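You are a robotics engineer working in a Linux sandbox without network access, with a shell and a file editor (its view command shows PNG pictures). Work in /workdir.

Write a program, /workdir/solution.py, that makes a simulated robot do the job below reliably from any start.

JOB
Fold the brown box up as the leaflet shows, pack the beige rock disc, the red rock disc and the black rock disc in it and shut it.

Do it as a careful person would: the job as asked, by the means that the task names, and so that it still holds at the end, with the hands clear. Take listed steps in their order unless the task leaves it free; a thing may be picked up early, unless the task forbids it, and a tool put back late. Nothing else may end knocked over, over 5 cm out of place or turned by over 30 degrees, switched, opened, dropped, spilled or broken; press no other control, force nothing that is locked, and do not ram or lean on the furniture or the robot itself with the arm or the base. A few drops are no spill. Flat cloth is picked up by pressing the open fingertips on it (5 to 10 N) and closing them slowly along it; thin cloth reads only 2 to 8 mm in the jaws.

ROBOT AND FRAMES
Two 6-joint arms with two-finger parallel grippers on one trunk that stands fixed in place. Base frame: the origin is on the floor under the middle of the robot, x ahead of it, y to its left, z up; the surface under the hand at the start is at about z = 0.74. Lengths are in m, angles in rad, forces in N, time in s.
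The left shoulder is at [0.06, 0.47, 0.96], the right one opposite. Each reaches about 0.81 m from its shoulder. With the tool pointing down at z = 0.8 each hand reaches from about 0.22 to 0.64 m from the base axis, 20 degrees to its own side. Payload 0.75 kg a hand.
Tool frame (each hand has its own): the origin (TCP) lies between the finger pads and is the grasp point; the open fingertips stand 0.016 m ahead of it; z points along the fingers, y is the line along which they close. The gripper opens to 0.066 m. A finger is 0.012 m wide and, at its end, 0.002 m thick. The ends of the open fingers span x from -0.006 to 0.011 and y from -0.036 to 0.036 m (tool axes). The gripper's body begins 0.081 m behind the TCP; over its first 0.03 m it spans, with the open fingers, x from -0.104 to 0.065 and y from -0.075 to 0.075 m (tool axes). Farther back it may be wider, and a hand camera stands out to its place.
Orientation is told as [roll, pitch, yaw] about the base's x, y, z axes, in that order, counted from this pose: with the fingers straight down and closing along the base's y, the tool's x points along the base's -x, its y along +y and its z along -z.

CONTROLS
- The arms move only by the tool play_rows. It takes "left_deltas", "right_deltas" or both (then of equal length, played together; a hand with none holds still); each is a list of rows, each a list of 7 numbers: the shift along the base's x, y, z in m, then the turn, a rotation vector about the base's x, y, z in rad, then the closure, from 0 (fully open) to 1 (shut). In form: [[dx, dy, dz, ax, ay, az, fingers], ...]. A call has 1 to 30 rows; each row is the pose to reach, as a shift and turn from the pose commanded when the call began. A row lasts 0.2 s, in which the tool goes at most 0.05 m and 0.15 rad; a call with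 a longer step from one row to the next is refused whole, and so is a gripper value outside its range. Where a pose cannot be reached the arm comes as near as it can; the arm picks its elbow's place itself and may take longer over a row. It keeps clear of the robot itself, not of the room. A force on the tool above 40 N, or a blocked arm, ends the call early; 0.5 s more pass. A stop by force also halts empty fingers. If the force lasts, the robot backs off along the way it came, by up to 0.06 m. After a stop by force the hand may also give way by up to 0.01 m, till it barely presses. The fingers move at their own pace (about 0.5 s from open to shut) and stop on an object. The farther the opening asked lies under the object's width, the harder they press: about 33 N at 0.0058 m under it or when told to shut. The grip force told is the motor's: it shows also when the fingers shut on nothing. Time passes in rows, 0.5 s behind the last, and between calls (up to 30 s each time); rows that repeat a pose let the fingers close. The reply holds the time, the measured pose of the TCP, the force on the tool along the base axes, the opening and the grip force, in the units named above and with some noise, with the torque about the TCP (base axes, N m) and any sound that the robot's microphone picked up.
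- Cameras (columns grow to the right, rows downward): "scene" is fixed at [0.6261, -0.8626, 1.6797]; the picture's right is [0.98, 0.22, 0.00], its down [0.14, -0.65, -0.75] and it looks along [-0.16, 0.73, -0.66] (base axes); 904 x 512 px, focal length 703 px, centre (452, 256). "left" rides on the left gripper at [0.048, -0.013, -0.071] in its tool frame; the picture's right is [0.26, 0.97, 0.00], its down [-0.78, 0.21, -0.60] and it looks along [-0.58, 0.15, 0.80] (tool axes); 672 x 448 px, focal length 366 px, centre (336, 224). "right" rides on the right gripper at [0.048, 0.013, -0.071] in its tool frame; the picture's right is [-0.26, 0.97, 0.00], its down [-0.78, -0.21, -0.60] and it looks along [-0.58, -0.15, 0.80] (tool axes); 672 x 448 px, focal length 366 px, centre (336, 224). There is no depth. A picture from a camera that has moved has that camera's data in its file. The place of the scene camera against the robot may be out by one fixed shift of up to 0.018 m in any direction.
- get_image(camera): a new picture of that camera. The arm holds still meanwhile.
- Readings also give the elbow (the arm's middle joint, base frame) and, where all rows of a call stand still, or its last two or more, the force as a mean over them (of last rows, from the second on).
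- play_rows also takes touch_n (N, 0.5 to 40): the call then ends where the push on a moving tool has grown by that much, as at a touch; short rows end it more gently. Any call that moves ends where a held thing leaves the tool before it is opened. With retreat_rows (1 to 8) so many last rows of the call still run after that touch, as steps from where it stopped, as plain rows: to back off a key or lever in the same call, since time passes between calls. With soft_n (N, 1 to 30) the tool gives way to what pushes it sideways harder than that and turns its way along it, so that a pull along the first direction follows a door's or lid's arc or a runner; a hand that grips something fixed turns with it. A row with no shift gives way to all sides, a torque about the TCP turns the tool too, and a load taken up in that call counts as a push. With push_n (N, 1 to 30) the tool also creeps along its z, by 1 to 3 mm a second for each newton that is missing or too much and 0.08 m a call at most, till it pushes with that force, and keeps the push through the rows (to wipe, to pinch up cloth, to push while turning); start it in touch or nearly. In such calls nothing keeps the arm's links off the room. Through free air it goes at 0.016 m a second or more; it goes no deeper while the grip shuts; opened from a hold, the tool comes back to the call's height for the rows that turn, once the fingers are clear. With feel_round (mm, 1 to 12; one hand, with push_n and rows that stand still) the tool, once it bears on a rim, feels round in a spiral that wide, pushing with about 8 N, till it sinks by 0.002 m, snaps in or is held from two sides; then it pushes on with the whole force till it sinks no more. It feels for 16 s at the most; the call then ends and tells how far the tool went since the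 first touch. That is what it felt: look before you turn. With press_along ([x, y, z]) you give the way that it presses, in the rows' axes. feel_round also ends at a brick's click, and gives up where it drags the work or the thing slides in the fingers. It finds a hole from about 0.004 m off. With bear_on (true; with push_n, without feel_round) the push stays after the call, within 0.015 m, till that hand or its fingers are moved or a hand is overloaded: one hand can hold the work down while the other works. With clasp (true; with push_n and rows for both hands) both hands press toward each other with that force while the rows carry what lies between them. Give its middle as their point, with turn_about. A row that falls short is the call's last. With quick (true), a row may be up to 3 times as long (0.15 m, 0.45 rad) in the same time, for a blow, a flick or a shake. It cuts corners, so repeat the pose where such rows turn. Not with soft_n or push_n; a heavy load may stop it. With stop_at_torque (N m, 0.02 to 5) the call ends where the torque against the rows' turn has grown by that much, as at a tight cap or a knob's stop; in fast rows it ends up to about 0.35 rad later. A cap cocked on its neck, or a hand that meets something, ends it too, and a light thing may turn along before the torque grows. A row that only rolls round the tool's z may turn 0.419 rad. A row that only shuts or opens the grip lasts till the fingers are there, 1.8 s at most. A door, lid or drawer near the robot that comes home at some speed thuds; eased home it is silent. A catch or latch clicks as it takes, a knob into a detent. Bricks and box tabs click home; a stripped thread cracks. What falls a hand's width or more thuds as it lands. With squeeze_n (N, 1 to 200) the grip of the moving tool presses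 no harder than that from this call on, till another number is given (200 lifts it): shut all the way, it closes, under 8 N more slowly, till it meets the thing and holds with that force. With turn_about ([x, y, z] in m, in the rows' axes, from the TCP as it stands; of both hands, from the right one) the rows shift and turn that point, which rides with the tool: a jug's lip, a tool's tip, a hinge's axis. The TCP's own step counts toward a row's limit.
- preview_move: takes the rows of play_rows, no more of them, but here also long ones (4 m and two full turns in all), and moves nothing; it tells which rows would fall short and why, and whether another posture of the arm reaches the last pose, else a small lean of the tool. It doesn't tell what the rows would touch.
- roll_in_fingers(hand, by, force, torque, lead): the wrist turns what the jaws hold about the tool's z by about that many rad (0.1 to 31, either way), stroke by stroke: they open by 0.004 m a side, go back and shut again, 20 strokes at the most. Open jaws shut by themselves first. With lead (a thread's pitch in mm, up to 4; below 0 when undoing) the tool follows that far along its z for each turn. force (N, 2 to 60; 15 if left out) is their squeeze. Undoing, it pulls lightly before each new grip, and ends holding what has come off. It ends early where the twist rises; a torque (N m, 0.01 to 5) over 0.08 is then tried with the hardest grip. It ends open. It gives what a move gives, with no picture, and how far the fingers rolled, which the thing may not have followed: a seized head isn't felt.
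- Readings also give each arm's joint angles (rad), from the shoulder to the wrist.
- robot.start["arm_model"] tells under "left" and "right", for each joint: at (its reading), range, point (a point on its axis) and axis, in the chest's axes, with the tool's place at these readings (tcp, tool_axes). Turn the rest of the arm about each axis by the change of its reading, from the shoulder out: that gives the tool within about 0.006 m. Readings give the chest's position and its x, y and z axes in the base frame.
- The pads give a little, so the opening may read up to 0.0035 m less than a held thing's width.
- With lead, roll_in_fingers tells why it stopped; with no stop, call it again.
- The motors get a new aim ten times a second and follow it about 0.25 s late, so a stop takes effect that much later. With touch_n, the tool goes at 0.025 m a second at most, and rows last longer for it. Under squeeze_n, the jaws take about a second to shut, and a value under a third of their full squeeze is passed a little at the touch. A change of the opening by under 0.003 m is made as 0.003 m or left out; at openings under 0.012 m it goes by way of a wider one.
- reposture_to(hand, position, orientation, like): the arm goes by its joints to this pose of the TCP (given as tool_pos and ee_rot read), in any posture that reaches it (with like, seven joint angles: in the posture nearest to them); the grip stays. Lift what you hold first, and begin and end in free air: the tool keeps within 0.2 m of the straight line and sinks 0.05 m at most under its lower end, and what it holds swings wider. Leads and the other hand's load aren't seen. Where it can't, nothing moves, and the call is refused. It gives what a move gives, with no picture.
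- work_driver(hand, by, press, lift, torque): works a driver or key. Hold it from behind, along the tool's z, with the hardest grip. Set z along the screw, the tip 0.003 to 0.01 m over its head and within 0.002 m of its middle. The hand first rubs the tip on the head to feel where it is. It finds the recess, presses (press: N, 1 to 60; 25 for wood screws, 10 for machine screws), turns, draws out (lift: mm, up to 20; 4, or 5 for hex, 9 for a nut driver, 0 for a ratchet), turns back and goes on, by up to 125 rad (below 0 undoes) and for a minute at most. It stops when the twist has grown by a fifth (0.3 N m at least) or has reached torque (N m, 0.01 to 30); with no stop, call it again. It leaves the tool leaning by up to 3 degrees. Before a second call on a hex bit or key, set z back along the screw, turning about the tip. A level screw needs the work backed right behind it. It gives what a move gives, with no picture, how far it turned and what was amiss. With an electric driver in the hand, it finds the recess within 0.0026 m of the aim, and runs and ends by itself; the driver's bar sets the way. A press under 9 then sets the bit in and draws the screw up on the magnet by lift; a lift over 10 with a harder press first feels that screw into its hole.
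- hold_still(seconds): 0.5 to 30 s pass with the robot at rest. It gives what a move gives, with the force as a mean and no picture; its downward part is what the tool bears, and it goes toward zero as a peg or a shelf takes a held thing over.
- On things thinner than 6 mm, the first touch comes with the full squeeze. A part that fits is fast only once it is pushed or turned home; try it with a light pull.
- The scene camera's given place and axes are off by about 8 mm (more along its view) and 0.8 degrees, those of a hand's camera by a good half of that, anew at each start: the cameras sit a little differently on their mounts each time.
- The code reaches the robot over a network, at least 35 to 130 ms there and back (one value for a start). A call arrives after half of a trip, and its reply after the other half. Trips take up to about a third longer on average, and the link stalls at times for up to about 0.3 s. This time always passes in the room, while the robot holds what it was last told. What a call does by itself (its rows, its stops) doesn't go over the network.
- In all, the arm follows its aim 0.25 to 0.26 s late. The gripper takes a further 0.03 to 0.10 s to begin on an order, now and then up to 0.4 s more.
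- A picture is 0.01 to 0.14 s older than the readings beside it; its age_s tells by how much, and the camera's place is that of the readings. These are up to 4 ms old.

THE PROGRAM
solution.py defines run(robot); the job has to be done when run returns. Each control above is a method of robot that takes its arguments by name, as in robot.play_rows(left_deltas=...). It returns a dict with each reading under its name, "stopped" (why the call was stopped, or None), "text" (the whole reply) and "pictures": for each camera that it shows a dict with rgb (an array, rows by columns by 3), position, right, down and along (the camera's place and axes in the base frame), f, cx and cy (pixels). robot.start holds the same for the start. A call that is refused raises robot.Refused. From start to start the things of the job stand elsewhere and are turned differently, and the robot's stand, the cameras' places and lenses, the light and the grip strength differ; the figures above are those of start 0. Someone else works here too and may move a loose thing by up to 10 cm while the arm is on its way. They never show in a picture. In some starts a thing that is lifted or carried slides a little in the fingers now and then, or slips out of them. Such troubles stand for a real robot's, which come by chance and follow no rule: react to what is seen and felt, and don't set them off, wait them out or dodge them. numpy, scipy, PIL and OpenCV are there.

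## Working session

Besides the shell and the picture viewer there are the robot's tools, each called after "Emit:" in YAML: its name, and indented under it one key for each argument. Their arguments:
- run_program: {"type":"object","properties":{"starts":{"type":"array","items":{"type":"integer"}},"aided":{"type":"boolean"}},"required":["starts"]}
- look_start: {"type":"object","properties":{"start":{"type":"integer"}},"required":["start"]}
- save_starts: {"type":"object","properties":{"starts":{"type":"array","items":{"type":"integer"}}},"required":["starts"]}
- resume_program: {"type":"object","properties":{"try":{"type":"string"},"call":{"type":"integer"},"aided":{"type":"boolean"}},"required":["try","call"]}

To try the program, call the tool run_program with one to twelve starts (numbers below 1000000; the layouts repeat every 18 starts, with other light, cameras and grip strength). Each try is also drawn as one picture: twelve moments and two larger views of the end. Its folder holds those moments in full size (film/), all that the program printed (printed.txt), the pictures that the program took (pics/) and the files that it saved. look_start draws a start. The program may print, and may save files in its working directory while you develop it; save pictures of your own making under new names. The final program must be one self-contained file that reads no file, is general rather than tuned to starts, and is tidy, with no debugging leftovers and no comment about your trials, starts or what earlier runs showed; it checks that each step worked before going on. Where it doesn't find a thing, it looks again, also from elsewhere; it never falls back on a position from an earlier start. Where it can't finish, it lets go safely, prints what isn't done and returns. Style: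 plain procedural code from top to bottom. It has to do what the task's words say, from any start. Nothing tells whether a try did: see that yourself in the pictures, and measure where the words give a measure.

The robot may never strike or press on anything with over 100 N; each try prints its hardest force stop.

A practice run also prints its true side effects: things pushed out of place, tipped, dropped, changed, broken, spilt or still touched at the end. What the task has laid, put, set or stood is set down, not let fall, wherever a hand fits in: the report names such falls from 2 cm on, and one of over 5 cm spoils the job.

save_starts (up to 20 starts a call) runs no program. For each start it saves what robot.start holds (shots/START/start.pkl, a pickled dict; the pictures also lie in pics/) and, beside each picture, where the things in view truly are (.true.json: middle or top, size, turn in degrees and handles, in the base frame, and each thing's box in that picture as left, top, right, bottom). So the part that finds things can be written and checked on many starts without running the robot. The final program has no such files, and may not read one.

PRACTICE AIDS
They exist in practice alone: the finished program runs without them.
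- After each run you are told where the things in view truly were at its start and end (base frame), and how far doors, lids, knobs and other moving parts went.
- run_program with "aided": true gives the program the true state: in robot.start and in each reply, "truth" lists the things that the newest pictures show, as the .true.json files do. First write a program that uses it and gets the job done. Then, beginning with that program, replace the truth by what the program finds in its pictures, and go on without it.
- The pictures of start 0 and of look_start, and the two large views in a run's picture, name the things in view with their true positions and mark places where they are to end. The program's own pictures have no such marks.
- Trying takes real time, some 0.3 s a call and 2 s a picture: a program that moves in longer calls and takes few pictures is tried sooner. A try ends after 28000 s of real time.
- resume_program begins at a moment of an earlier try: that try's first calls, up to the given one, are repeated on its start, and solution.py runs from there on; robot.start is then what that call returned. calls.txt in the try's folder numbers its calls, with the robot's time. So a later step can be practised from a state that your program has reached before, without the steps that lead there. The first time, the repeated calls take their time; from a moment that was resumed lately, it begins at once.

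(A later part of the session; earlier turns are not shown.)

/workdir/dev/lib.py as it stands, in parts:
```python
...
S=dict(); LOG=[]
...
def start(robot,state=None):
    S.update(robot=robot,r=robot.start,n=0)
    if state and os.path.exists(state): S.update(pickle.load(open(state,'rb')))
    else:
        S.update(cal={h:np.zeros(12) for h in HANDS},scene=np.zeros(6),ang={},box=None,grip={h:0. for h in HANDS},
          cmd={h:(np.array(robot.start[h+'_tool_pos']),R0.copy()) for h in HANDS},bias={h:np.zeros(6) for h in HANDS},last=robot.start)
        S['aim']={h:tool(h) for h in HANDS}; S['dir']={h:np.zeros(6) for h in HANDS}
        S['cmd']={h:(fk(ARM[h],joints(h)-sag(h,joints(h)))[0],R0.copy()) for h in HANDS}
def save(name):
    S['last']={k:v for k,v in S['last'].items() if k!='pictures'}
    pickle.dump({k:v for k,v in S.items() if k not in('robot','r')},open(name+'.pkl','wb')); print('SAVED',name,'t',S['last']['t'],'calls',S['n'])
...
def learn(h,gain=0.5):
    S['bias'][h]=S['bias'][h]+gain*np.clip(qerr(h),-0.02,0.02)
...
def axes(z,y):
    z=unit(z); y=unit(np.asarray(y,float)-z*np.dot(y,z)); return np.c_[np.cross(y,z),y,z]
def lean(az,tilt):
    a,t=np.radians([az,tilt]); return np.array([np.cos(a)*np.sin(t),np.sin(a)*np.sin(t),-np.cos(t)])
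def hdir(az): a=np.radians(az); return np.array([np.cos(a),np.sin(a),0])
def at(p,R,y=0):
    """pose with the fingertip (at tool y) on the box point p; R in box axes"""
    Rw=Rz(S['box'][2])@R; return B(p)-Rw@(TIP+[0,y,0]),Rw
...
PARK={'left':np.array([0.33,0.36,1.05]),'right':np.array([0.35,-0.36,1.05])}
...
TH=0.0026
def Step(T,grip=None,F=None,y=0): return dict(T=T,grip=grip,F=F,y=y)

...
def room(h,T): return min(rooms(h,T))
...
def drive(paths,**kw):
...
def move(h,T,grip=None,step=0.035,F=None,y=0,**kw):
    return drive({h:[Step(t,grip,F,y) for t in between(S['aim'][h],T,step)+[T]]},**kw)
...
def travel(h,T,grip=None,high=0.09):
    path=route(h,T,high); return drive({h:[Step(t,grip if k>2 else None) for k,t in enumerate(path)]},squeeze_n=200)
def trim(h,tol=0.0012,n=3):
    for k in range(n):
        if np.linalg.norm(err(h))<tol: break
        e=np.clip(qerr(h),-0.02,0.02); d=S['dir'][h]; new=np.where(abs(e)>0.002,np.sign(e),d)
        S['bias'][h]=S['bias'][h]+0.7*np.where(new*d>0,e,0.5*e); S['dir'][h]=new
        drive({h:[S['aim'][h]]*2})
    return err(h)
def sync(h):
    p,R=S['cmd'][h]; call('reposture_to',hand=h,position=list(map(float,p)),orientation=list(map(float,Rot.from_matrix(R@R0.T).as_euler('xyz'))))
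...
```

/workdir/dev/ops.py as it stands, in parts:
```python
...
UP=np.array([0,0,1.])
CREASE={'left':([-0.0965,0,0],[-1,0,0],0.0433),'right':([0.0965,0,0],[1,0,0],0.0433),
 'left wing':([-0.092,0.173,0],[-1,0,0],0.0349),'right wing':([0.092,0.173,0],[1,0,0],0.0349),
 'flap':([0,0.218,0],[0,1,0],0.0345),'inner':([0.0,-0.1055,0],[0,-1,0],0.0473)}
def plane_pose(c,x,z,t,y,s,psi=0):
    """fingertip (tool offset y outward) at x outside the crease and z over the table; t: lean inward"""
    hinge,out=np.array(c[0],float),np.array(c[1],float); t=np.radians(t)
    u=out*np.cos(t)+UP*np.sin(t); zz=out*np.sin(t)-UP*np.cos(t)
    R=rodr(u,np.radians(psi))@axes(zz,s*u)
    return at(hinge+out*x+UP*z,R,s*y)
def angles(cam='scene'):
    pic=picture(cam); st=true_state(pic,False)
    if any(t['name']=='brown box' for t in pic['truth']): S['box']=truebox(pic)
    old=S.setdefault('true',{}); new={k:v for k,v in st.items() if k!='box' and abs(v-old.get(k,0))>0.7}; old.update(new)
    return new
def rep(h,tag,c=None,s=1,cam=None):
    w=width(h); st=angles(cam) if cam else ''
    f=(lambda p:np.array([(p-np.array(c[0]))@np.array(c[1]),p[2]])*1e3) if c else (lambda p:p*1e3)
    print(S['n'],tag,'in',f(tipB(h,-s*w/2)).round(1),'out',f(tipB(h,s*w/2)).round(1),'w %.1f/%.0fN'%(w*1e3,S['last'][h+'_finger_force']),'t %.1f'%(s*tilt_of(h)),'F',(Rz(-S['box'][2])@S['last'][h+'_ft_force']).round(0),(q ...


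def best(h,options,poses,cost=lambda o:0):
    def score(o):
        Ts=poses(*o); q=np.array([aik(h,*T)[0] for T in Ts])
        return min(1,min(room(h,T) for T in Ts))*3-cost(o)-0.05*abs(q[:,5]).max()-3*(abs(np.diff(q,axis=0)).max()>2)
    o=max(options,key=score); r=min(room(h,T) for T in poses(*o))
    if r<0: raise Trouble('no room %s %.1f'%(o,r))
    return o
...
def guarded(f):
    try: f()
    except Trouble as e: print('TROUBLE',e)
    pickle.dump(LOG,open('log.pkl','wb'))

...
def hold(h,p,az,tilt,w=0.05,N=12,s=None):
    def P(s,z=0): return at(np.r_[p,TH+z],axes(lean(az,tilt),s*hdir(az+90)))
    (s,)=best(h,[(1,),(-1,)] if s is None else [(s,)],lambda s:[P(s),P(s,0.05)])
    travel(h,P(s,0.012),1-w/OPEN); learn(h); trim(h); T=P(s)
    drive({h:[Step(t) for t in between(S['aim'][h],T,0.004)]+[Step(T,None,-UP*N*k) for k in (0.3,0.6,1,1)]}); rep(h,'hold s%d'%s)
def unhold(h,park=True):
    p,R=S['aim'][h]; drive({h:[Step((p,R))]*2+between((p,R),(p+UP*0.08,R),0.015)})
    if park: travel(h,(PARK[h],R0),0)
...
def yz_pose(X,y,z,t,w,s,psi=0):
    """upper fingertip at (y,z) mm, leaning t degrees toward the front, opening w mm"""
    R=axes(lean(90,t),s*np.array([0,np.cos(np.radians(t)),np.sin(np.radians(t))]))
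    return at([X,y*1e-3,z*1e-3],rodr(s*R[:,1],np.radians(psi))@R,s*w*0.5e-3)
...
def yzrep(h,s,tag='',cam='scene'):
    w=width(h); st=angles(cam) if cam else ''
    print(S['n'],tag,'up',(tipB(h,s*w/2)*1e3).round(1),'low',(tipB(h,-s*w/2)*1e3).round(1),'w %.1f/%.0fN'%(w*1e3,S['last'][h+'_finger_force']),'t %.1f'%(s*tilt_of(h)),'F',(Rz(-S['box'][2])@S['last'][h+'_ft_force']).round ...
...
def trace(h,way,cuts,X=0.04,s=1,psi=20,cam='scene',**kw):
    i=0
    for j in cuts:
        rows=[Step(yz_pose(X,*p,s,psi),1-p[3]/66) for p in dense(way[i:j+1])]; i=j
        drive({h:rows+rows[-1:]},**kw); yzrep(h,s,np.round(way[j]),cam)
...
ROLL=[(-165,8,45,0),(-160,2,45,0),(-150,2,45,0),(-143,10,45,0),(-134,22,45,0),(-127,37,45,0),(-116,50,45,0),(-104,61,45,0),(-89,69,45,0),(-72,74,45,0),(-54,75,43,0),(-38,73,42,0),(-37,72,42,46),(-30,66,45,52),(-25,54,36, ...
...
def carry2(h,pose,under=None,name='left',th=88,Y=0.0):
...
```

```bash
cd /workdir; cat > dev/t41.py <<'E'
import sys; sys.path.insert(0,'/workdir/dev')
from ops import *
S.update(pickle.load(open('/workdir/runs/047_start17/ears.pkl','rb')))
W=[(-175,14,45,0),(-146,8,45,0)]+ROLL[3:-5]+[(-24,44,26,45),(-28,32,14,38),(-35,22,6,30),(-45,17,2,19.5),(-54,15,0,8),(-54,8,-2,8),(-45,70,0,30)]
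for yaw in (-45,-35,-25,-15):
  print('yaw',yaw)
  for x in (0.31,0.33,0.35,0.37):
    row=[]
    for y in (0.04,0.06,0.08,0.10,0.12):
        S['box']=np.array([x,y,np.radians(yaw)]); S['aim']['right']=(PARK['right'],R0)
        o=max([at([-0.015,0.026,TH],axes(lean(-80,25),s*hdir(10))) for s in (1,-1)],key=lambda T:room('left',T)); rl=room('left',o); S['aim']['left']=o
        bestv=max((min(room('right',yz_pose(X,*p,1,psi)) for p in W),X,psi) for X in (0,0.02,0.04) for psi in (0,10,20,30))
        row.append('%4.1f|%4.1f X%2d p%2d'%(rl,bestv[0],bestv[1]*1e3,bestv[2]))
    print(x,'  '.join(row))
E
python3 dev/t41.py
```

```text
yaw -45
0.31  4.5|-2.3 X40 p30   4.4|-2.3 X40 p30   4.3|-2.3 X40 p30   4.2|-2.3 X40 p30   4.1|-2.3 X40 p30
0.33  4.8|-0.6 X40 p30   4.7|-0.6 X40 p30   4.6|-0.6 X40 p30   4.5|-0.6 X40 p30   4.4|-0.6 X40 p30
0.35  5.1| 1.0 X40 p30   5.0| 1.0 X40 p30   4.9| 0.9 X40 p30   4.8| 0.8 X40 p30   4.7| 0.8 X40 p30
0.37  5.4| 1.3 X40 p30   5.3| 1.3 X40 p30   5.2| 1.2 X40 p30   5.1| 1.1 X40 p30   5.0| 0.8 X40 p30
yaw -35
0.31  3.7| 1.2 X40 p30   3.6| 1.2 X40 p30   3.5| 1.2 X40 p30   3.5| 1.2 X40 p30   3.4| 1.2 X40 p30
0.33  4.0| 1.3 X40 p30   3.9| 1.3 X40 p30   3.8| 1.3 X40 p30   3.7| 1.3 X40 p30   3.7| 0.8 X40 p20
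0.35  4.3| 1.3 X40 p30   4.2| 1.3 X40 p30   4.1| 1.3 X40 p30   4.0| 1.0 X40 p30   4.0|-0.3 X20 p20
0.37  4.6| 1.3 X40 p30   4.5| 1.3 X40 p30   4.4| 1.1 X40 p30   4.3| 0.3 X20 p20   4.2|-2.1 X40 p 0
yaw -25
0.31  2.9| 1.3 X40 p30   2.8| 1.3 X40 p30   2.8| 1.3 X40 p30   2.7| 0.8 X40 p20   2.7| 0.4 X40 p10
0.33  3.2| 1.3 X40 p30   3.1| 1.3 X40 p30   3.0| 1.0 X40 p30   3.0| 0.7 X40 p20   3.0|-0.4 X20 p10
0.35  3.5| 1.3 X40 p30   3.4| 1.2 X40 p30   3.3| 0.8 X40 p20   3.2| 0.2 X40 p10   3.2|-2.1 X 0 p 0
0.37  3.7| 1.2 X40 p30   3.6| 0.8 X40 p20   3.6| 0.4 X40 p10   3.5|-0.8 X40 p 0   3.5|-2.1 X 0 p 0
yaw -15
0.31  2.2| 1.3 X40 p30   2.1| 1.1 X40 p30   2.0| 0.8 X40 p20   2.0| 0.4 X40 p10   2.0|-0.3 X40 p 0
0.33  2.4| 1.2 X40 p30   2.3| 0.8 X40 p20   2.3| 0.4 X40 p10   2.2|-0.3 X40 p 0   2.2|-1.1 X20 p 0
0.35  2.7| 0.8 X40 p20   2.6| 0.4 X40 p10   2.5| 0.3 X40 p10   2.5|-0.5 X40 p 0   2.5|-2.1 X 0 p 0
0.37  3.0| 0.4 X40 p10   2.9| 0.4 X40 p10   2.8|-0.3 X40 p 0   2.7|-1.4 X 0 p 0   2.7|-2.1 X 0 p 0
```

```bash
cd /workdir; cat > solution.py <<'E'
import sys; sys.path.insert(0,'/workdir/dev')
from ops import *
X=0.035; PSI=27
W=[(-146,8,45,0)]+ROLL[3:-5]+[(-23,44,26,45),(-27,33,14,39),(-34,23,6,31),(-44,18,2,20),(-53,17,0,8)]
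def under():
    h='right'; travel(h,yz_pose(X,-175,14,45,0,1,PSI),1); learn(h); trim(h); trace(h,[(-175,14,45,0),(-165,10,45,0),(-146,8,45,0)],(2,),X,1,PSI,cam=None,squeeze_n=20)
def job():
    h='right'; angles()
    carry2('left',np.array([0.335,0.08,np.radians(-35)]),under)
    hold('left',[-0.015,0.026],-80,25,0.04,24,None); print(angles(),S['box']); save('held')
    i=0
    for j in (9,11,13,15,17):
        trace(h,W[i:],(j-i,),X,1,PSI,squeeze_n=20); i=j; print(S['box'])
    save('rolled')
    for z,N in ((17,0),(14,5),(11,10),(8,15),(6,20)):
        T=yz_pose(X,-53,z,0,8,1,PSI)
        drive({h:[Step(T,1,-UP*N)]*3},squeeze_n=20); yzrep(h,1,'down %d'%z,'right')
    drive({'right':[Step(yz_pose(X,-53,12,0,8,1,PSI),0.5)]*4},squeeze_n=200); yzrep('right',1,'open','right')
    p,R=S['aim'][h]; move(h,(p+UP*0.07,R),step=0.015); print(angles('right')); sync(h); travel(h,(PARK[h],R0),0); unhold('left'); print(angles(),S['box']); save('front')
def run(robot):
    start(robot,'/workdir/runs/047_start17/ears.pkl'); guarded(job)
E
```

```text
(no output)
```

Emit:
resume_program:
  try: "047_start17"
  call: 160
  aided: true

```text
start 17: the program ran to its end; ended at 391 s after 38 calls; force stops 1, the hardest at 41 N; side effects: disc box is still touched; disc box inner is still touched; picture: runs/053_start17/film.png
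truly, at the start (base frame, m): brown box middle [0.323, 0.096, 0.741], turned -53.0 degrees; rock disc middle [0.495, -0.156, 0.753], turned -60.0 degrees; brown box inside top [0.325, 0.097, 0.743], turned -53.0 degrees; rock disc middle [0.552, -0.099, 0.753], turned -45.0 degrees; rock disc middle [0.608, -0.043, 0.753], turned -30.0 degrees; brown box back wall middle [0.39, 0.147, 0.741], turned to -0.0 degrees (shut 90.0, open 0.0); brown box front wall middle [0.257, 0.046, 0.741], turned to -0.0 degrees (shut 90.0, open 0.0); brown box right side middle [0.395, 0.002, 0.741], turned to 0.0 degrees (shut 90.0, open 0.0); brown box wall top middle [0.237, 0.031, 0.741], turned to -0.0 degrees (shut 90.0, open 0.0); brown box right front ear middle [0.327, -0.049, 0.741], turned to -0.0 degrees (shut 90.0, open 0.0); brown box right back ear middle [0.461, 0.053, 0.741], turned to 0.0 degrees (shut 90.0, open 0.0); brown box left side middle [0.252, 0.19, 0.741], turned to 0.0 degrees (shut 90.0, open 0.0); brown box inner wall middle [0.218, 0.016, 0.741], turned to 0.0 degrees (shut 90.0, open 0.0); brown box lid middle [0.452, 0.194, 0.741], turned to -0.0 degrees (shut 90.0, open 0.0); brown box left back ear middle [0.318, 0.24, 0.741], turned to 0.0 degrees (shut 90.0, open 0.0); brown box left front ear middle [0.184, 0.138, 0.741], turned to -0.0 degrees (shut 90.0, open 0.0)
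truly, at the end (base frame, m): brown box middle [0.346, 0.088, 0.741], turned -32.0 degrees; rock disc middle [0.495, -0.156, 0.753], turned -60.0 degrees; brown box inside top [0.347, 0.089, 0.743], turned -32.0 degrees; rock disc middle [0.552, -0.099, 0.753], turned -45.0 degrees; rock disc middle [0.608, -0.043, 0.753], turned -30.0 degrees; brown box inner wall middle [0.326, 0.056, 0.802], turned to 33.2 degrees (shut 90.0, open 0.0); brown box right front ear middle [0.385, 0.003, 0.77], turned to 104.3 degrees (shut 90.0, open 0.0); brown box back wall middle [0.39, 0.159, 0.741], turned to 0.0 degrees (shut 90.0, open 0.0); brown box wall top middle [0.316, 0.04, 0.788], turned to 19.3 degrees (shut 90.0, open 0.0); brown box front wall middle [0.314, 0.037, 0.763], turned to 94.4 degrees (shut 90.0, open 0.0); brown box left back ear middle [0.313, 0.184, 0.768], turned to 76.3 degrees (shut 90.0, open 0.0); brown box right side middle [0.433, 0.033, 0.762], turned to 72.5 degrees (shut 90.0, open 0.0); brown box left side middle [0.26, 0.142, 0.762], turned to 75.5 degrees (shut 90.0, open 0.0); brown box right back ear middle [0.447, 0.098, 0.769], turned to 81.2 degrees (shut 90.0, open 0.0); brown box lid middle [0.432, 0.225, 0.742], turned to 0.1 degrees (shut 90.0, open 0.0); brown box left lid wing middle [0.342, 0.284, 0.742], turned to 0.7 degrees (shut 90.0, open 0.0)
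truly, parts that move: brown box back wall turns from 90 (shut) to 0 (open) degrees: -0 at the start, -0 to 1.2 on the way, 0 at the end; brown box front wall turns from 90 (shut) to 0 (open) degrees: -0 at the start, -0 to 103.5 on the way, 94.4 at the end; brown box right side turns from 90 (shut) to 0 (open) degrees: 0 at the start, 0 to 86.1 on the way, 72.5 at the end; brown box wall top turns from 90 (shut) to 0 (open) degrees: -0 at the start, -0.2 to 20.8 on the way, 19.3 at the end; brown box right front ear turns from 90 (shut) to 0 (open) degrees: -0 at the start, -0 to 146.6 on the way, 104.3 at the end; brown box right back ear turns from 90 (shut) to 0 (open) degrees: 0 at the start, 0 to 81.4 on the way, 81.2 at the end; brown box left side turns from 90 (shut) to 0 (open) degrees: 0 at the start, 0 to 91.1 on the way, 75.5 at the end; brown box inner wall turns from 90 (shut) to 0 (open) degrees: 0 at the start, 0 to 35.4 on the way, 33.2 at the end
carried [ 0.002  -0.0013  0.0024]
[('brown box', [0.337, 0.078, 0.764], 6), ('brown box inner wall', [0.26, -0.03, 0.777], None)]
173 [-146    8   45    0] up [  36.6 -144.6    5.9] low [  36.6 -144.6    5.9] w 0.0/26N t 44.7 F [ 0. -4.  3.] 
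carried [0.0066 0.0048 0.0302] {'inner wall': 1.8, 'wall top': 1.8, 'left side': 91.1, 'front wall': 2.1, 'back wall': 1.2}
181 hold s-1 in [ 5.  29.6  4. ] out [-34.5  22.8   4. ] w 40.1/1N t -0.1 F [-1. -0. 36.] [-0.  3.  1.  6. -3. -4.] 
{'back wall': 0.0, 'front wall': 5.0} [ 0.342   0.0852 -0.5806]
SAVED held t 366.7 calls 182
185 [-38  73  42   0] up [ 32.3 -41.4  72.3] low [ 32.3 -41.4  72.3] w 0.0/26N t 41.8 F [-1. -9.  3.] {'inner wall': 28.2, 'wall top': 15.1, 'front wall': 90.7, 'left side': 82.7, 'right side': 82.8}
[ 0.346  0.088 -0.559]
187 [-30  66  45  52] up [ 34.4 -21.1  90. ] low [ 33.2 -55.4  52.9] w 50.5/0N t 47.2 F [-0. -8. 22.] {'inner wall': 18.9, 'wall top': 12.9, 'right front ear': 138.9, 'left back ear': 79.8, 'front wall': 95.4, 'left side': 78.7, 'right side': 81.4}
[ 0.346  0.088 -0.559]
189 [-23  44  26  45] up [35.9 -7.4 74.1] low [ 34.3 -48.   51.6] w 46.4/0N t 28.9 F [-1. -6. 20.] {'wall top': 12.0, 'right front ear': 146.3, 'front wall': 103.5, 'left back ear': 77.0, 'right side': 70.4, 'left side': 70.0, 'left front ear': 144.8}
[ 0.346  0.088 -0.559]
191 [-34  23   6  31] up [ 35.9 -11.5  59.2] low [ 34.7 -48.1  52.7] w 37.2/19N t 10.1 F [-1. -5. 21.] {'inner wall': 25.5, 'wall top': 15.4, 'right front ear': 129.9, 'front wall': 101.2, 'left back ear': 76.3, 'right side': 67.7, 'left side': 67.8}
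[ 0.346  0.088 -0.559]
193 [-53  17   0   8] up [ 35.3 -18.7  55.9] low [ 34.2 -55.8  52.8] w 37.2/19N t 4.8 F [ 0. -1. 24.] {'inner wall': 35.3, 'right front ear': 99.8, 'wall top': 20.2, 'front wall': 92.0, 'right side': 71.9, 'left side': 75.2}
[ 0.346  0.088 -0.559]
SAVED rolled t 387.2 calls 193
195 down 17 up [ 35.4 -18.2  56.5] low [ 34.2 -55.2  53.3] w 37.2/19N t 4.8 F [-0. -2. 24.] {}
197 down 14 up [ 35.6 -18.1  56. ] low [ 34.4 -55.3  53. ] w 37.3/19N t 4.6 F [ 2. -2. 32.] {}
  >> stopped in row 3 (right hand): the force on the tool passed its limit at 41 N (the readings are from after the stop); the commanded pose is now the measured one []
TROUBLE stopped
```

```bash
cd /workdir; cat > solution.py <<'E'
import sys; sys.path.insert(0,'/workdir/dev')
from ops import *
X=0.03; PSI=27
W=[(-146,8,45,0),(-143,10,45,0),(-134,22,45,0),(-127,37,45,0),(-116,50,42,0),(-104,61,38,10),(-89,68,33,35),(-72,72,28,58),(-54,73,25,58),(-39,70,25,56),(-30,63,25,52),(-26,55,22,47),(-26,45,18,42),(-29,35,12,37),(-35,27,6,30),(-44,21,2,20),(-53,18,0,8)]
def job():
    h='right'; i=0; print([round(room(h,yz_pose(X,*p,1,PSI)),1) for p in W])
    for j in (9,11,12,13,14,16):
        trace(h,W[i:],(j-i,),X,1,PSI,squeeze_n=20); i=j; print(S['box'])
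    save('rolled')
    for z,N in ((17,0),(14,5),(11,10),(8,15)):
        T=yz_pose(X,-53,z,0,8,1,PSI)
        drive({h:[Step(T,1,-UP*N)]*3},squeeze_n=20); yzrep(h,1,'down %d'%z,'right')
    drive({'right':[Step(yz_pose(X,-53,12,0,8,1,PSI),0.5)]*4},squeeze_n=200); yzrep('right',1,'open','right')
    p,R=S['aim'][h]; move(h,(p+UP*0.07,R),step=0.015); print(angles('right')); sync(h); travel(h,(PARK[h],R0),0); unhold('left'); print(angles(),S['box']); save('front')
def run(robot):
    start(robot,'/workdir/runs/053_start17/held.pkl'); guarded(job)
E
```

```text
(no output)
```

Emit:
resume_program:
  try: "053_start17"
  call: 182
  aided: true

```text
start 17: the program ran to its end; ended at 370 s after 1 calls; force stops 1, the hardest at 43 N; side effects: disc box is still touched; disc box inner is still touched; picture: runs/054_start17/film.png
truly, at the start (base frame, m): brown box middle [0.323, 0.096, 0.741], turned -53.0 degrees; rock disc middle [0.495, -0.156, 0.753], turned -60.0 degrees; brown box inside top [0.325, 0.097, 0.743], turned -53.0 degrees; rock disc middle [0.552, -0.099, 0.753], turned -45.0 degrees; rock disc middle [0.608, -0.043, 0.753], turned -30.0 degrees; brown box back wall middle [0.39, 0.147, 0.741], turned to -0.0 degrees (shut 90.0, open 0.0); brown box front wall middle [0.257, 0.046, 0.741], turned to -0.0 degrees (shut 90.0, open 0.0); brown box right side middle [0.395, 0.002, 0.741], turned to 0.0 degrees (shut 90.0, open 0.0); brown box wall top middle [0.237, 0.031, 0.741], turned to -0.0 degrees (shut 90.0, open 0.0); brown box right front ear middle [0.327, -0.049, 0.741], turned to -0.0 degrees (shut 90.0, open 0.0); brown box right back ear middle [0.461, 0.053, 0.741], turned to 0.0 degrees (shut 90.0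, open 0.0); brown box left side middle [0.252, 0.19, 0.741], turned to 0.0 degrees (shut 90.0, open 0.0); brown box inner wall middle [0.218, 0.016, 0.741], turned to 0.0 degrees (shut 90.0, open 0.0); brown box lid middle [0.452, 0.194, 0.741], turned to -0.0 degrees (shut 90.0, open 0.0); brown box left back ear middle [0.318, 0.24, 0.741], turned to 0.0 degrees (shut 90.0, open 0.0); brown box left front ear middle [0.184, 0.138, 0.741], turned to -0.0 degrees (shut 90.0, open 0.0)
truly, at the end (base frame, m): brown box middle [0.348, 0.092, 0.742], turned -32.0 degrees; rock disc middle [0.495, -0.156, 0.753], turned -60.0 degrees; brown box inside top [0.348, 0.093, 0.743], turned -32.0 degrees; rock disc middle [0.552, -0.099, 0.753], turned -45.0 degrees; rock disc middle [0.608, -0.043, 0.753], turned -30.0 degrees; brown box inner wall middle [0.281, -0.016, 0.763], turned to 23.5 degrees (shut 90.0, open 0.0); brown box back wall middle [0.391, 0.162, 0.742], turned to 0.1 degrees (shut 90.0, open 0.0); brown box left back ear middle [0.319, 0.183, 0.763], turned to 80.6 degrees (shut 90.0, open 0.0); brown box wall top middle [0.291, 0.0, 0.747], turned to 11.8 degrees (shut 90.0, open 0.0); brown box left side middle [0.266, 0.142, 0.763], turned to 90.7 degrees (shut 90.0, open 0.0); brown box front wall middle [0.304, 0.021, 0.744], turned to 6.3 degrees (shut 90.0, open 0.0); brown box right back ear middle [0.443, 0.105, 0.764], turned to 81.2 degrees (shut 90.0, open 0.0); brown box right front ear middle [0.375, 0.0, 0.765], turned to 78.6 degrees (shut 90.0, open 0.0); brown box left front ear middle [0.254, 0.073, 0.763], turned to 75.5 degrees (shut 90.0, open 0.0); brown box right side middle [0.431, 0.04, 0.763], turned to 86.1 degrees (shut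 90.0, open 0.0); brown box lid middle [0.433, 0.229, 0.742], turned to -0.0 degrees (shut 90.0, open 0.0)
truly, parts that move: brown box back wall turns from 90 (shut) to 0 (open) degrees: -0 at the start, -0 to 1.2 on the way, 0.1 at the end; brown box front wall turns from 90 (shut) to 0 (open) degrees: -0 at the start, -0 to 6.3 on the way, 6.3 at the end; brown box right side turns from 90 (shut) to 0 (open) degrees: 0 at the start, 0 to 86.1 on the way, 86.1 at the end; brown box wall top turns from 90 (shut) to 0 (open) degrees: -0 at the start, -0.2 to 11.8 on the way, 11.8 at the end; brown box right front ear turns from 90 (shut) to 0 (open) degrees: -0 at the start, -0 to 78.7 on the way, 78.6 at the end; brown box right back ear turns from 90 (shut) to 0 (open) degrees: 0 at the start, 0 to 81.4 on the way, 81.2 at the end; brown box left side turns from 90 (shut) to 0 (open) degrees: 0 at the start, 0 to 91.1 on the way, 90.7 at the end; brown box inner wall turns from 90 (shut) to 0 (open) degrees: 0 at the start, 0 to 23.5 on the way, 23.5 at the end
[np.float64(2.3), np.float64(2.4), np.float64(2.5), np.float64(2.8), np.float64(3.1), np.float64(3.0), np.float64(3.2), np.float64(3.4), np.float64(2.8), np.float64(2.3), np.float64(2.1), np.float64(2.0), np.float64(1.8), np.float64(1.7), np.float64(1.7), np.float64(1.7), np.float64(1.7)]
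  >> stopped in row 11 (left hand): the force on the tool passed its limit at 43 N (the readings are from after the stop); the commanded pose is now the measured one []
TROUBLE stopped
```

```bash
cd /workdir; cat > solution.py <<'E'
import sys; sys.path.insert(0,'/workdir/dev')
from ops import *
X=0.03; PSI=27
W=[(-149,6,45,0),(-147,14,45,0),(-140,26,45,0),(-129,39,45,0),(-116,50,42,0),(-104,61,38,10),(-89,68,33,35),(-72,72,28,58),(-54,73,25,58),(-39,70,25,56),(-30,63,25,52),(-26,55,22,47),(-26,45,18,42),(-29,35,12,37),(-35,27,6,30),(-44,21,2,20),(-53,18,0,8)]
def job():
    h='right'; i=0; drive({'left':[Step(S['aim']['left'],None,-UP*17)]*2}); rep('left','hold')
    for j in (2,4,9,11,12,13,14,16):
        trace(h,W[i:],(j-i,),X,1,PSI,squeeze_n=20); i=j; print(S['box'],S['last']['left_ft_force'])
    save('rolled')
    for z,N in ((17,0),(14,5),(11,10),(8,15)):
        T=yz_pose(X,-53,z,0,8,1,PSI)
        drive({h:[Step(T,1,-UP*N)]*3},squeeze_n=20); yzrep(h,1,'down %d'%z,'right')
    drive({'right':[Step(yz_pose(X,-53,12,0,8,1,PSI),0.5)]*4},squeeze_n=200); yzrep('right',1,'open','right')
    p,R=S['aim'][h]; move(h,(p+UP*0.07,R),step=0.015); print(angles('right')); sync(h); travel(h,(PARK[h],R0),0); unhold('left'); print(angles(),S['box']); save('front')
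def run(robot):
    start(robot,'/workdir/runs/053_start17/held.pkl'); guarded(job)
E
```

```text
(no output)
```

Emit:
resume_program:
  try: "053_start17"
  call: 182
  aided: true

```text
start 17: the program ran to its end; ended at 392 s after 22 calls; force stops 1, the hardest at 40 N; side effects: disc box is still touched; disc box front is still touched; disc box inner is still touched; picture: runs/055_start17/film.png
truly, at the start (base frame, m): brown box middle [0.323, 0.096, 0.741], turned -53.0 degrees; rock disc middle [0.495, -0.156, 0.753], turned -60.0 degrees; brown box inside top [0.325, 0.097, 0.743], turned -53.0 degrees; rock disc middle [0.552, -0.099, 0.753], turned -45.0 degrees; rock disc middle [0.608, -0.043, 0.753], turned -30.0 degrees; brown box back wall middle [0.39, 0.147, 0.741], turned to -0.0 degrees (shut 90.0, open 0.0); brown box front wall middle [0.257, 0.046, 0.741], turned to -0.0 degrees (shut 90.0, open 0.0); brown box right side middle [0.395, 0.002, 0.741], turned to 0.0 degrees (shut 90.0, open 0.0); brown box wall top middle [0.237, 0.031, 0.741], turned to -0.0 degrees (shut 90.0, open 0.0); brown box right front ear middle [0.327, -0.049, 0.741], turned to -0.0 degrees (shut 90.0, open 0.0); brown box right back ear middle [0.461, 0.053, 0.741], turned to 0.0 degrees (shut 90.0, open 0.0); brown box left side middle [0.252, 0.19, 0.741], turned to 0.0 degrees (shut 90.0, open 0.0); brown box inner wall middle [0.218, 0.016, 0.741], turned to 0.0 degrees (shut 90.0, open 0.0); brown box lid middle [0.452, 0.194, 0.741], turned to -0.0 degrees (shut 90.0, open 0.0); brown box left back ear middle [0.318, 0.24, 0.741], turned to 0.0 degrees (shut 90.0, open 0.0); brown box left front ear middle [0.184, 0.138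, 0.741], turned to -0.0 degrees (shut 90.0, open 0.0)
truly, at the end (base frame, m): brown box middle [0.353, 0.097, 0.741], turned -30.0 degrees; rock disc middle [0.495, -0.156, 0.753], turned -60.0 degrees; brown box inside top [0.354, 0.098, 0.743], turned -30.0 degrees; rock disc middle [0.552, -0.099, 0.753], turned -45.0 degrees; rock disc middle [0.608, -0.043, 0.753], turned -30.0 degrees; brown box wall top middle [0.324, 0.047, 0.786], turned to 66.4 degrees (shut 90.0, open 0.0); brown box inner wall middle [0.327, 0.052, 0.766], turned to 105.1 degrees (shut 90.0, open 0.0); brown box front wall middle [0.323, 0.044, 0.763], turned to 90.6 degrees (shut 90.0, open 0.0); brown box back wall middle [0.395, 0.169, 0.742], turned to 0.0 degrees (shut 90.0, open 0.0); brown box left back ear middle [0.321, 0.187, 0.764], turned to 80.6 degrees (shut 90.0, open 0.0); brown box right side middle [0.438, 0.048, 0.763], turned to 87.4 degrees (shut 90.0, open 0.0); brown box left side middle [0.269, 0.145, 0.763], turned to 87.4 degrees (shut 90.0, open 0.0); brown box right back ear middle [0.448, 0.114, 0.764], turned to 81.2 degrees (shut 90.0, open 0.0); brown box lid middle [0.434, 0.236, 0.742], turned to -0.0 degrees (shut 90.0, open 0.0); brown box right lid wing middle [0.529, 0.185, 0.742], turned to 0.0 degrees (shut 90.0, open 0.0); brown box lid flap middle [0.471, 0.3, 0.742], turned to 0.1 degrees (shut 90.0, open 0.0)
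truly, parts that move: brown box back wall turns from 90 (shut) to 0 (open) degrees: -0 at the start, -0 to -0 on the way, 0 at the end; brown box front wall turns from 90 (shut) to 0 (open) degrees: -0 at the start, -0 to 91.2 on the way, 90.6 at the end; brown box right side turns from 90 (shut) to 0 (open) degrees: 0 at the start, 0 to 87.4 on the way, 87.4 at the end; brown box wall top turns from 90 (shut) to 0 (open) degrees: -0 at the start, -0 to 68.6 on the way, 66.4 at the end; brown box right front ear turns from 90 (shut) to 0 (open) degrees: -0 at the start, -0 to 99.5 on the way, 93.6 at the end; brown box right back ear turns from 90 (shut) to 0 (open) degrees: 0 at the start, 0 to 81.3 on the way, 81.2 at the end; brown box left side turns from 90 (shut) to 0 (open) degrees: 0 at the start, 0 to 91 on the way, 87.4 at the end; brown box inner wall turns from 90 (shut) to 0 (open) degrees: 0 at the start, 0 to 105.1 on the way, 105.1 at the end
. ] out [-34.6  22.2   4. ] w 40.1/0N t -0.1 F [-2. -0. 13.] [-0.  3.  1.  6. -3. -4.] 
185 [-140   26   45    0] up [  31.7 -149.    21. ] low [  31.7 -149.    21. ] w 0.0/26N t 44.4 F [ 2. -5. -4.] {'inner wall': 6.1, 'wall top': 7.1, 'left side': 89.9, 'front wall': 10.2}
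[ 0.347   0.0906 -0.5736] [-1.0, 1.6, 10.5]
187 [-116   50   42    0] up [  30.5 -126.7   48.1] low [  30.5 -126.7   48.1] w 0.0/25N t 41.9 F [ 3. -3. -4.] {'inner wall': 14.3, 'wall top': 35.9, 'front wall': 13.1, 'left side': 89.2}
[ 0.3528  0.0966 -0.5259] [0.1, 4.1, 13.8]
189 [-39  70  25  56] up [ 30.1 -37.6  72.2] low [ 30.3 -86.9  48.5] w 54.8/0N t 25.7 F [-1. -7.  3.] {'inner wall': 8.1, 'wall top': 53.1, 'right front ear': 87.9, 'front wall': 81.3, 'left side': 82.3, 'right side': 82.8}
[ 0.3532  0.0964 -0.5259] [0.4, 4.8, 12.8]
191 [-26  55  22  47] up [ 30.6 -23.   58.1] low [ 30.6 -66.   40.1] w 46.6/0N t 22.6 F [ -2. -10.   4.] {'wall top': 62.7, 'inner wall': 11.8, 'right front ear': 98.6, 'front wall': 91.2, 'right side': 84.0, 'left side': 84.0}
[ 0.3532  0.0964 -0.5259] [-0.9, 3.2, 12.4]
193 [-26  45  18  42] up [ 30.1 -21.8  53.6] low [ 30.  -61.3  39.7] w 41.8/1N t 19.4 F [  0. -11.   8.] {'wall top': 68.6, 'inner wall': 13.4, 'right front ear': 99.5, 'right side': 84.7, 'left side': 84.7}
[ 0.3532  0.0964 -0.5259] [0.0, 4.1, 13.3]
195 [-29  35  12  37] up [ 30.6 -22.7  48.6] low [ 30.4 -60.6  39.5] w 39.0/6N t 13.5 F [  0. -11.  11.] {'wall top': 67.8, 'inner wall': 23.7}
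[ 0.3532  0.0964 -0.5259] [-0.7, 4.1, 13.2]
197 [-35  27   6  30] up [ 30.9 -27.2  44.2] low [ 30.6 -60.1  39.8] w 33.2/11N t 7.7 F [ -1. -12.  14.] {'right front ear': 97.9, 'wall top': 63.2, 'inner wall': 40.5, 'right side': 85.4, 'left side': 85.4}
[ 0.3532  0.0964 -0.5259] [0.3, 4.9, 12.8]
199 [-53  18   0   8] up [ 30.7 -41.   40.1] low [ 30.7 -60.   39.5] w 19.0/18N t 1.9 F [  1. -15.  21.] {'right front ear': 93.8, 'wall top': 61.8, 'inner wall': 71.7}
[ 0.3532  0.0966 -0.5259] [-0.5, 4.0, 12.2]
SAVED rolled t 387.5 calls 199
201 down 17 up [ 31.  -42.4  39.3] low [ 30.9 -59.7  38.8] w 17.3/18N t 1.7 F [  1. -16.  22.] {'inner wall': 75.9, 'right side': 86.2, 'left side': 86.2}
203 down 14 up [ 31.9 -45.3  36.7] low [ 31.8 -60.1  36.3] w 14.8/18N t 1.3 F [  2. -17.  30.] {'wall top': 62.8, 'inner wall': 89.1}
  >> stopped in row 3 (right hand): the force on the tool passed its limit at 40 N (the readings are from after the stop); the commanded pose is now the measured one []
TROUBLE stopped
```

```bash
cd /workdir; cat >> dev/ops.py <<'E'
def nip(h,side,end,goal=163,th0=60):
    sy=1 if end=='back' else -1; L=0.0504 if sy>0 else 0.0557; name=side+' '+end+' ear'; g=np.radians(180-goal)
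    def P(v,w,u,z,s,psi):
        c=CREASE[side]; return plane_pose((np.array(c[0])+[0,sy*(0.0583+v),0],c[1]),u,z,0,w/2,s,psi)
    w1=L*np.sin(g)+TH; v0=0.014+0.047/np.tan(np.radians(max(th0-8,40))); v1=0.004-L*np.cos(g)
    way=np.array([(v0,.044,.005),(0.01,.044,.005),(-.012,.043,.004),(-.026,.039,.003),(v1+.008,.031,.002),(v1,w1,.001)])
    s,psi=best(h,[(s,psi) for s in (1,-1) for psi in range(-15,16,5)],lambda s,psi:[P(*p,z,s,psi) for p in way[[0,2,5]] for z in (0.02,0.06)],lambda o:0.03*abs(o[1]))
    travel(h,P(*way[0],0.052,s,psi),1-way[0,1]/OPEN,0.07); learn(h); trim(h)
    pts=[a+(b-a)*k/n for a,b in zip(way[:-1],way[1:]) for n in [int(abs(b-a).max()/0.005)+1] for k in range(1,n+1)]
    row=lambda p,z=0.02:Step(P(*p,z,s,psi),1-p[1]/OPEN)
    drive({h:[row(way[0],z) for z in (0.04,0.03,0.02)]+[row(p) for p in pts+pts[-1:]*3]}); rep(h,name+' s%d psi%d w%.1f'%(s,psi,w1*1e3),cam=h)
    back=[p for p in pts[::-1] if p[0]<0.02]
    drive({h:[row(p) for p in back[::2]+back[-1:]]+[row(back[-1],z) for z in (0.03,0.045,0.06,0.07)]}); print('   rest',angles(h))
LIFT=[(-146,7,50),(-143,14,50),(-135,28,50),(-125,41,48),(-113,53,45),(-99,63,42),(-84,70,40),(-70,73,38)]
def low(p,w=26):
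    t=np.radians(p[2]); return (p[0]+w*np.cos(t),p[1]+w*np.sin(t),p[2],w)
ROLL3=[(-128,38,45,0),(-116,50,42,0),(-104,61,38,10),(-89,68,33,35),(-72,72,28,58),(-54,73,25,58),(-39,70,25,56),(-30,63,25,54),(-26,55,22,50),(-25,45,18,46),(-27,33,12,41),(-33,24,6,34),(-43,18,2,23),(-53,16,0,8)]
E
cat > solution.py <<'E'
import sys; sys.path.insert(0,'/workdir/dev')
from ops import *
def job():
    angles(); hold('right',[0.015,-0.125],115,48); angles()
    for side,end,g in (('left','back',168),('right','back',168),('left','front',163),('right','front',163)):
        nip('left',side,end,g,76)
    travel('left',(PARK['left'],R0)); unhold('right'); print(angles(),S['box']); save('ears')
def run(robot):
    start(robot,'/workdir/runs/047_start17/ears.pkl'); guarded(job)
E
```

```text
(no output)
```

Emit:
resume_program:
  try: "047_start17"
  call: 160
  aided: true

```text
start 17: the program crashed; ended at 373 s after 24 calls; force stops 0; side effects: disc box front is still touched; disc box roll is still touched; disc box inner is still touched; picture: runs/056_start17/film.png
truly, at the start (base frame, m): brown box middle [0.323, 0.096, 0.741], turned -53.0 degrees; rock disc middle [0.495, -0.156, 0.753], turned -60.0 degrees; brown box inside top [0.325, 0.097, 0.743], turned -53.0 degrees; rock disc middle [0.552, -0.099, 0.753], turned -45.0 degrees; rock disc middle [0.608, -0.043, 0.753], turned -30.0 degrees; brown box back wall middle [0.39, 0.147, 0.741], turned to -0.0 degrees (shut 90.0, open 0.0); brown box front wall middle [0.257, 0.046, 0.741], turned to -0.0 degrees (shut 90.0, open 0.0); brown box right side middle [0.395, 0.002, 0.741], turned to 0.0 degrees (shut 90.0, open 0.0); brown box wall top middle [0.237, 0.031, 0.741], turned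 to -0.0 degrees (shut 90.0, open 0.0); brown box right front ear middle [0.327, -0.049, 0.741], turned to -0.0 degrees (shut 90.0, open 0.0); brown box right back ear middle [0.461, 0.053, 0.741], turned to 0.0 degrees (shut 90.0, open 0.0); brown box left side middle [0.252, 0.19, 0.741], turned to 0.0 degrees (shut 90.0, open 0.0); brown box inner wall middle [0.218, 0.016, 0.741], turned to 0.0 degrees (shut 90.0, open 0.0); brown box lid middle [0.452, 0.194, 0.741], turned to -0.0 degrees (shut 90.0, open 0.0); brown box left back ear middle [0.318, 0.24, 0.741], turned to 0.0 degrees (shut 90.0, open 0.0); brown box left front ear middle [0.184, 0.138, 0.741], turned to -0.0 degrees (shut 90.0, open 0.0)
truly, at the end (base frame, m): brown box middle [0.347, 0.105, 0.742], turned -30.0 degrees; rock disc middle [0.495, -0.156, 0.753], turned -60.0 degrees; brown box inside top [0.348, 0.106, 0.743], turned -30.0 degrees; rock disc middle [0.552, -0.099, 0.753], turned -45.0 degrees; rock disc middle [0.608, -0.043, 0.753], turned -30.0 degrees; brown box wall top middle [0.293, 0.011, 0.741], turned to -0.0 degrees (shut 90.0, open 0.0); brown box inner wall middle [0.281, -0.01, 0.741], turned to 0.1 degrees (shut 90.0, open 0.0); brown box front wall middle [0.306, 0.033, 0.742], turned to -0.0 degrees (shut 90.0, open 0.0); brown box right back ear middle [0.437, 0.119, 0.762], turned to 92.6 degrees (shut 90.0, open 0.0); brown box right side middle [0.43, 0.057, 0.763], turned to 91.5 degrees (shut 90.0, open 0.0); brown box right front ear middle [0.375, 0.015, 0.762], turned to 78.4 degrees (shut 90.0, open 0.0); brown box left front ear middle [0.254, 0.083, 0.762], turned to 75.3 degrees (shut 90.0, open 0.0); brown box back wall middle [0.388, 0.177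, 0.742], turned to -0.0 degrees (shut 90.0, open 0.0); brown box left side middle [0.263, 0.152, 0.763], turned to 91.5 degrees (shut 90.0, open 0.0); brown box left back ear middle [0.315, 0.195, 0.762], turned to 80.7 degrees (shut 90.0, open 0.0); brown box right lid wing middle [0.522, 0.194, 0.742], turned to 0.0 degrees (shut 90.0, open 0.0)
truly, parts that move: brown box back wall turns from 90 (shut) to 0 (open) degrees: -0 at the start, -0.5 to -0 on the way, -0 at the end; brown box front wall turns from 90 (shut) to 0 (open) degrees: -0 at the start, -0 to 0.2 on the way, -0 at the end; brown box right side turns from 90 (shut) to 0 (open) degrees: 0 at the start, 0 to 91.5 on the way, 91.5 at the end; brown box wall top turns from 90 (shut) to 0 (open) degrees: -0 at the start, -0.2 to 10.3 on the way, -0 at the end; brown box right front ear turns from 90 (shut) to 0 (open) degrees: -0 at the start, -0 to 78.7 on the way, 78.4 at the end; brown box right back ear turns from 90 (shut) to 0 (open) degrees: 0 at the start, 0 to 169.3 on the way, 92.6 at the end; brown box left side turns from 90 (shut) to 0 (open) degrees: 0 at the start, 0 to 92.2 on the way, 91.5 at the end; brown box inner wall turns from 90 (shut) to 0 (open) degrees: 0 at the start, 0 to 5.1 on the way, 0.1 at the end
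165 hold s1 in [  35.1 -114.     6.8] out [ -10.1 -135.3    6.8] w 50.0/0N t -0.0 F [ 1. -2. 21.] [ -5.  11.   1.  15.  10. -16.] 
172 left back ear s-1 psi0 w13.1 in [-98.1  63.4  19.5] out [-83.8  63.7  19.4] w 14.4/3N t -0.5 F [-1. 15. -0.] [92.  1. -5. 22. -6. 23.] {'inner wall': 0.1, 'left back ear': 118.7, 'left side': 92.2}
   rest {'left back ear': 80.8}
180 right back ear s1 psi0 w13.1 in [85.7 16.2 20.2] out [99.1 16.2 20.1] w 13.4/0N t -0.2 F [-9.  3.  2.] [ 7. -5. 11. -3. -9.  7.] {'right side': 84.7, 'right back ear': 169.3}
   rest {'right back ear': 118.4, 'wall top': 10.3, 'inner wall': 5.1, 'right side': 87.9}
  >> stopped in row 5 (left hand): the held thing left the tool; the commanded pose is now the measured one []
Traceback (most recent call last):
  File "solution.py", line 9, in run
    start(robot,'/workdir/runs/047_start17/ears.pkl'); guarded(job)
                                                       ~~~~~~~^^^^^
  File "/workdir/dev/ops.py", line 88, in guarded
    try: f()
         ~^^
  File "solution.py", line 6, in job
    nip('left',side,end,g,76)
    ~~~^^^^^^^^^^^^^^^^^^^^^^
  File "/workdir/dev/ops.py", line 207, in nip
    travel(h,P(*way[0],0.052,s,psi),1-way[0,1]/OPEN,0.07); learn(h); trim(h)
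    ~~~~~~^^^^^^^^^^^^^^^^^^^^^^^^^^^^^^^^^^^^^^^^^^^^^^^
  File "/workdir/dev/lib.py", line 259, in travel
    path=route(h,T,high); return drive({h:[Step(t,grip if k>2 else None) for k,t in enumerate(path)]},squeeze_n=200)
                                 ~~~~~^^^^^^^^^^^^^^^^^^^^^^^^^^^^^^^^^^^^^^^^^^^^^^^^^^^^^^^^^^^^^^^^^^^^^^^^^^^^^^
  File "/workdir/dev/lib.py", line 236, in drive
    r=call('play_rows',**rows,**kw)
  File "/workdir/dev/lib.py", line 47, in call
    r=getattr(S['robot'],name)(**kw); S['n']+=1
Refused: row 1 steps farther than a row can; nothing moved
```

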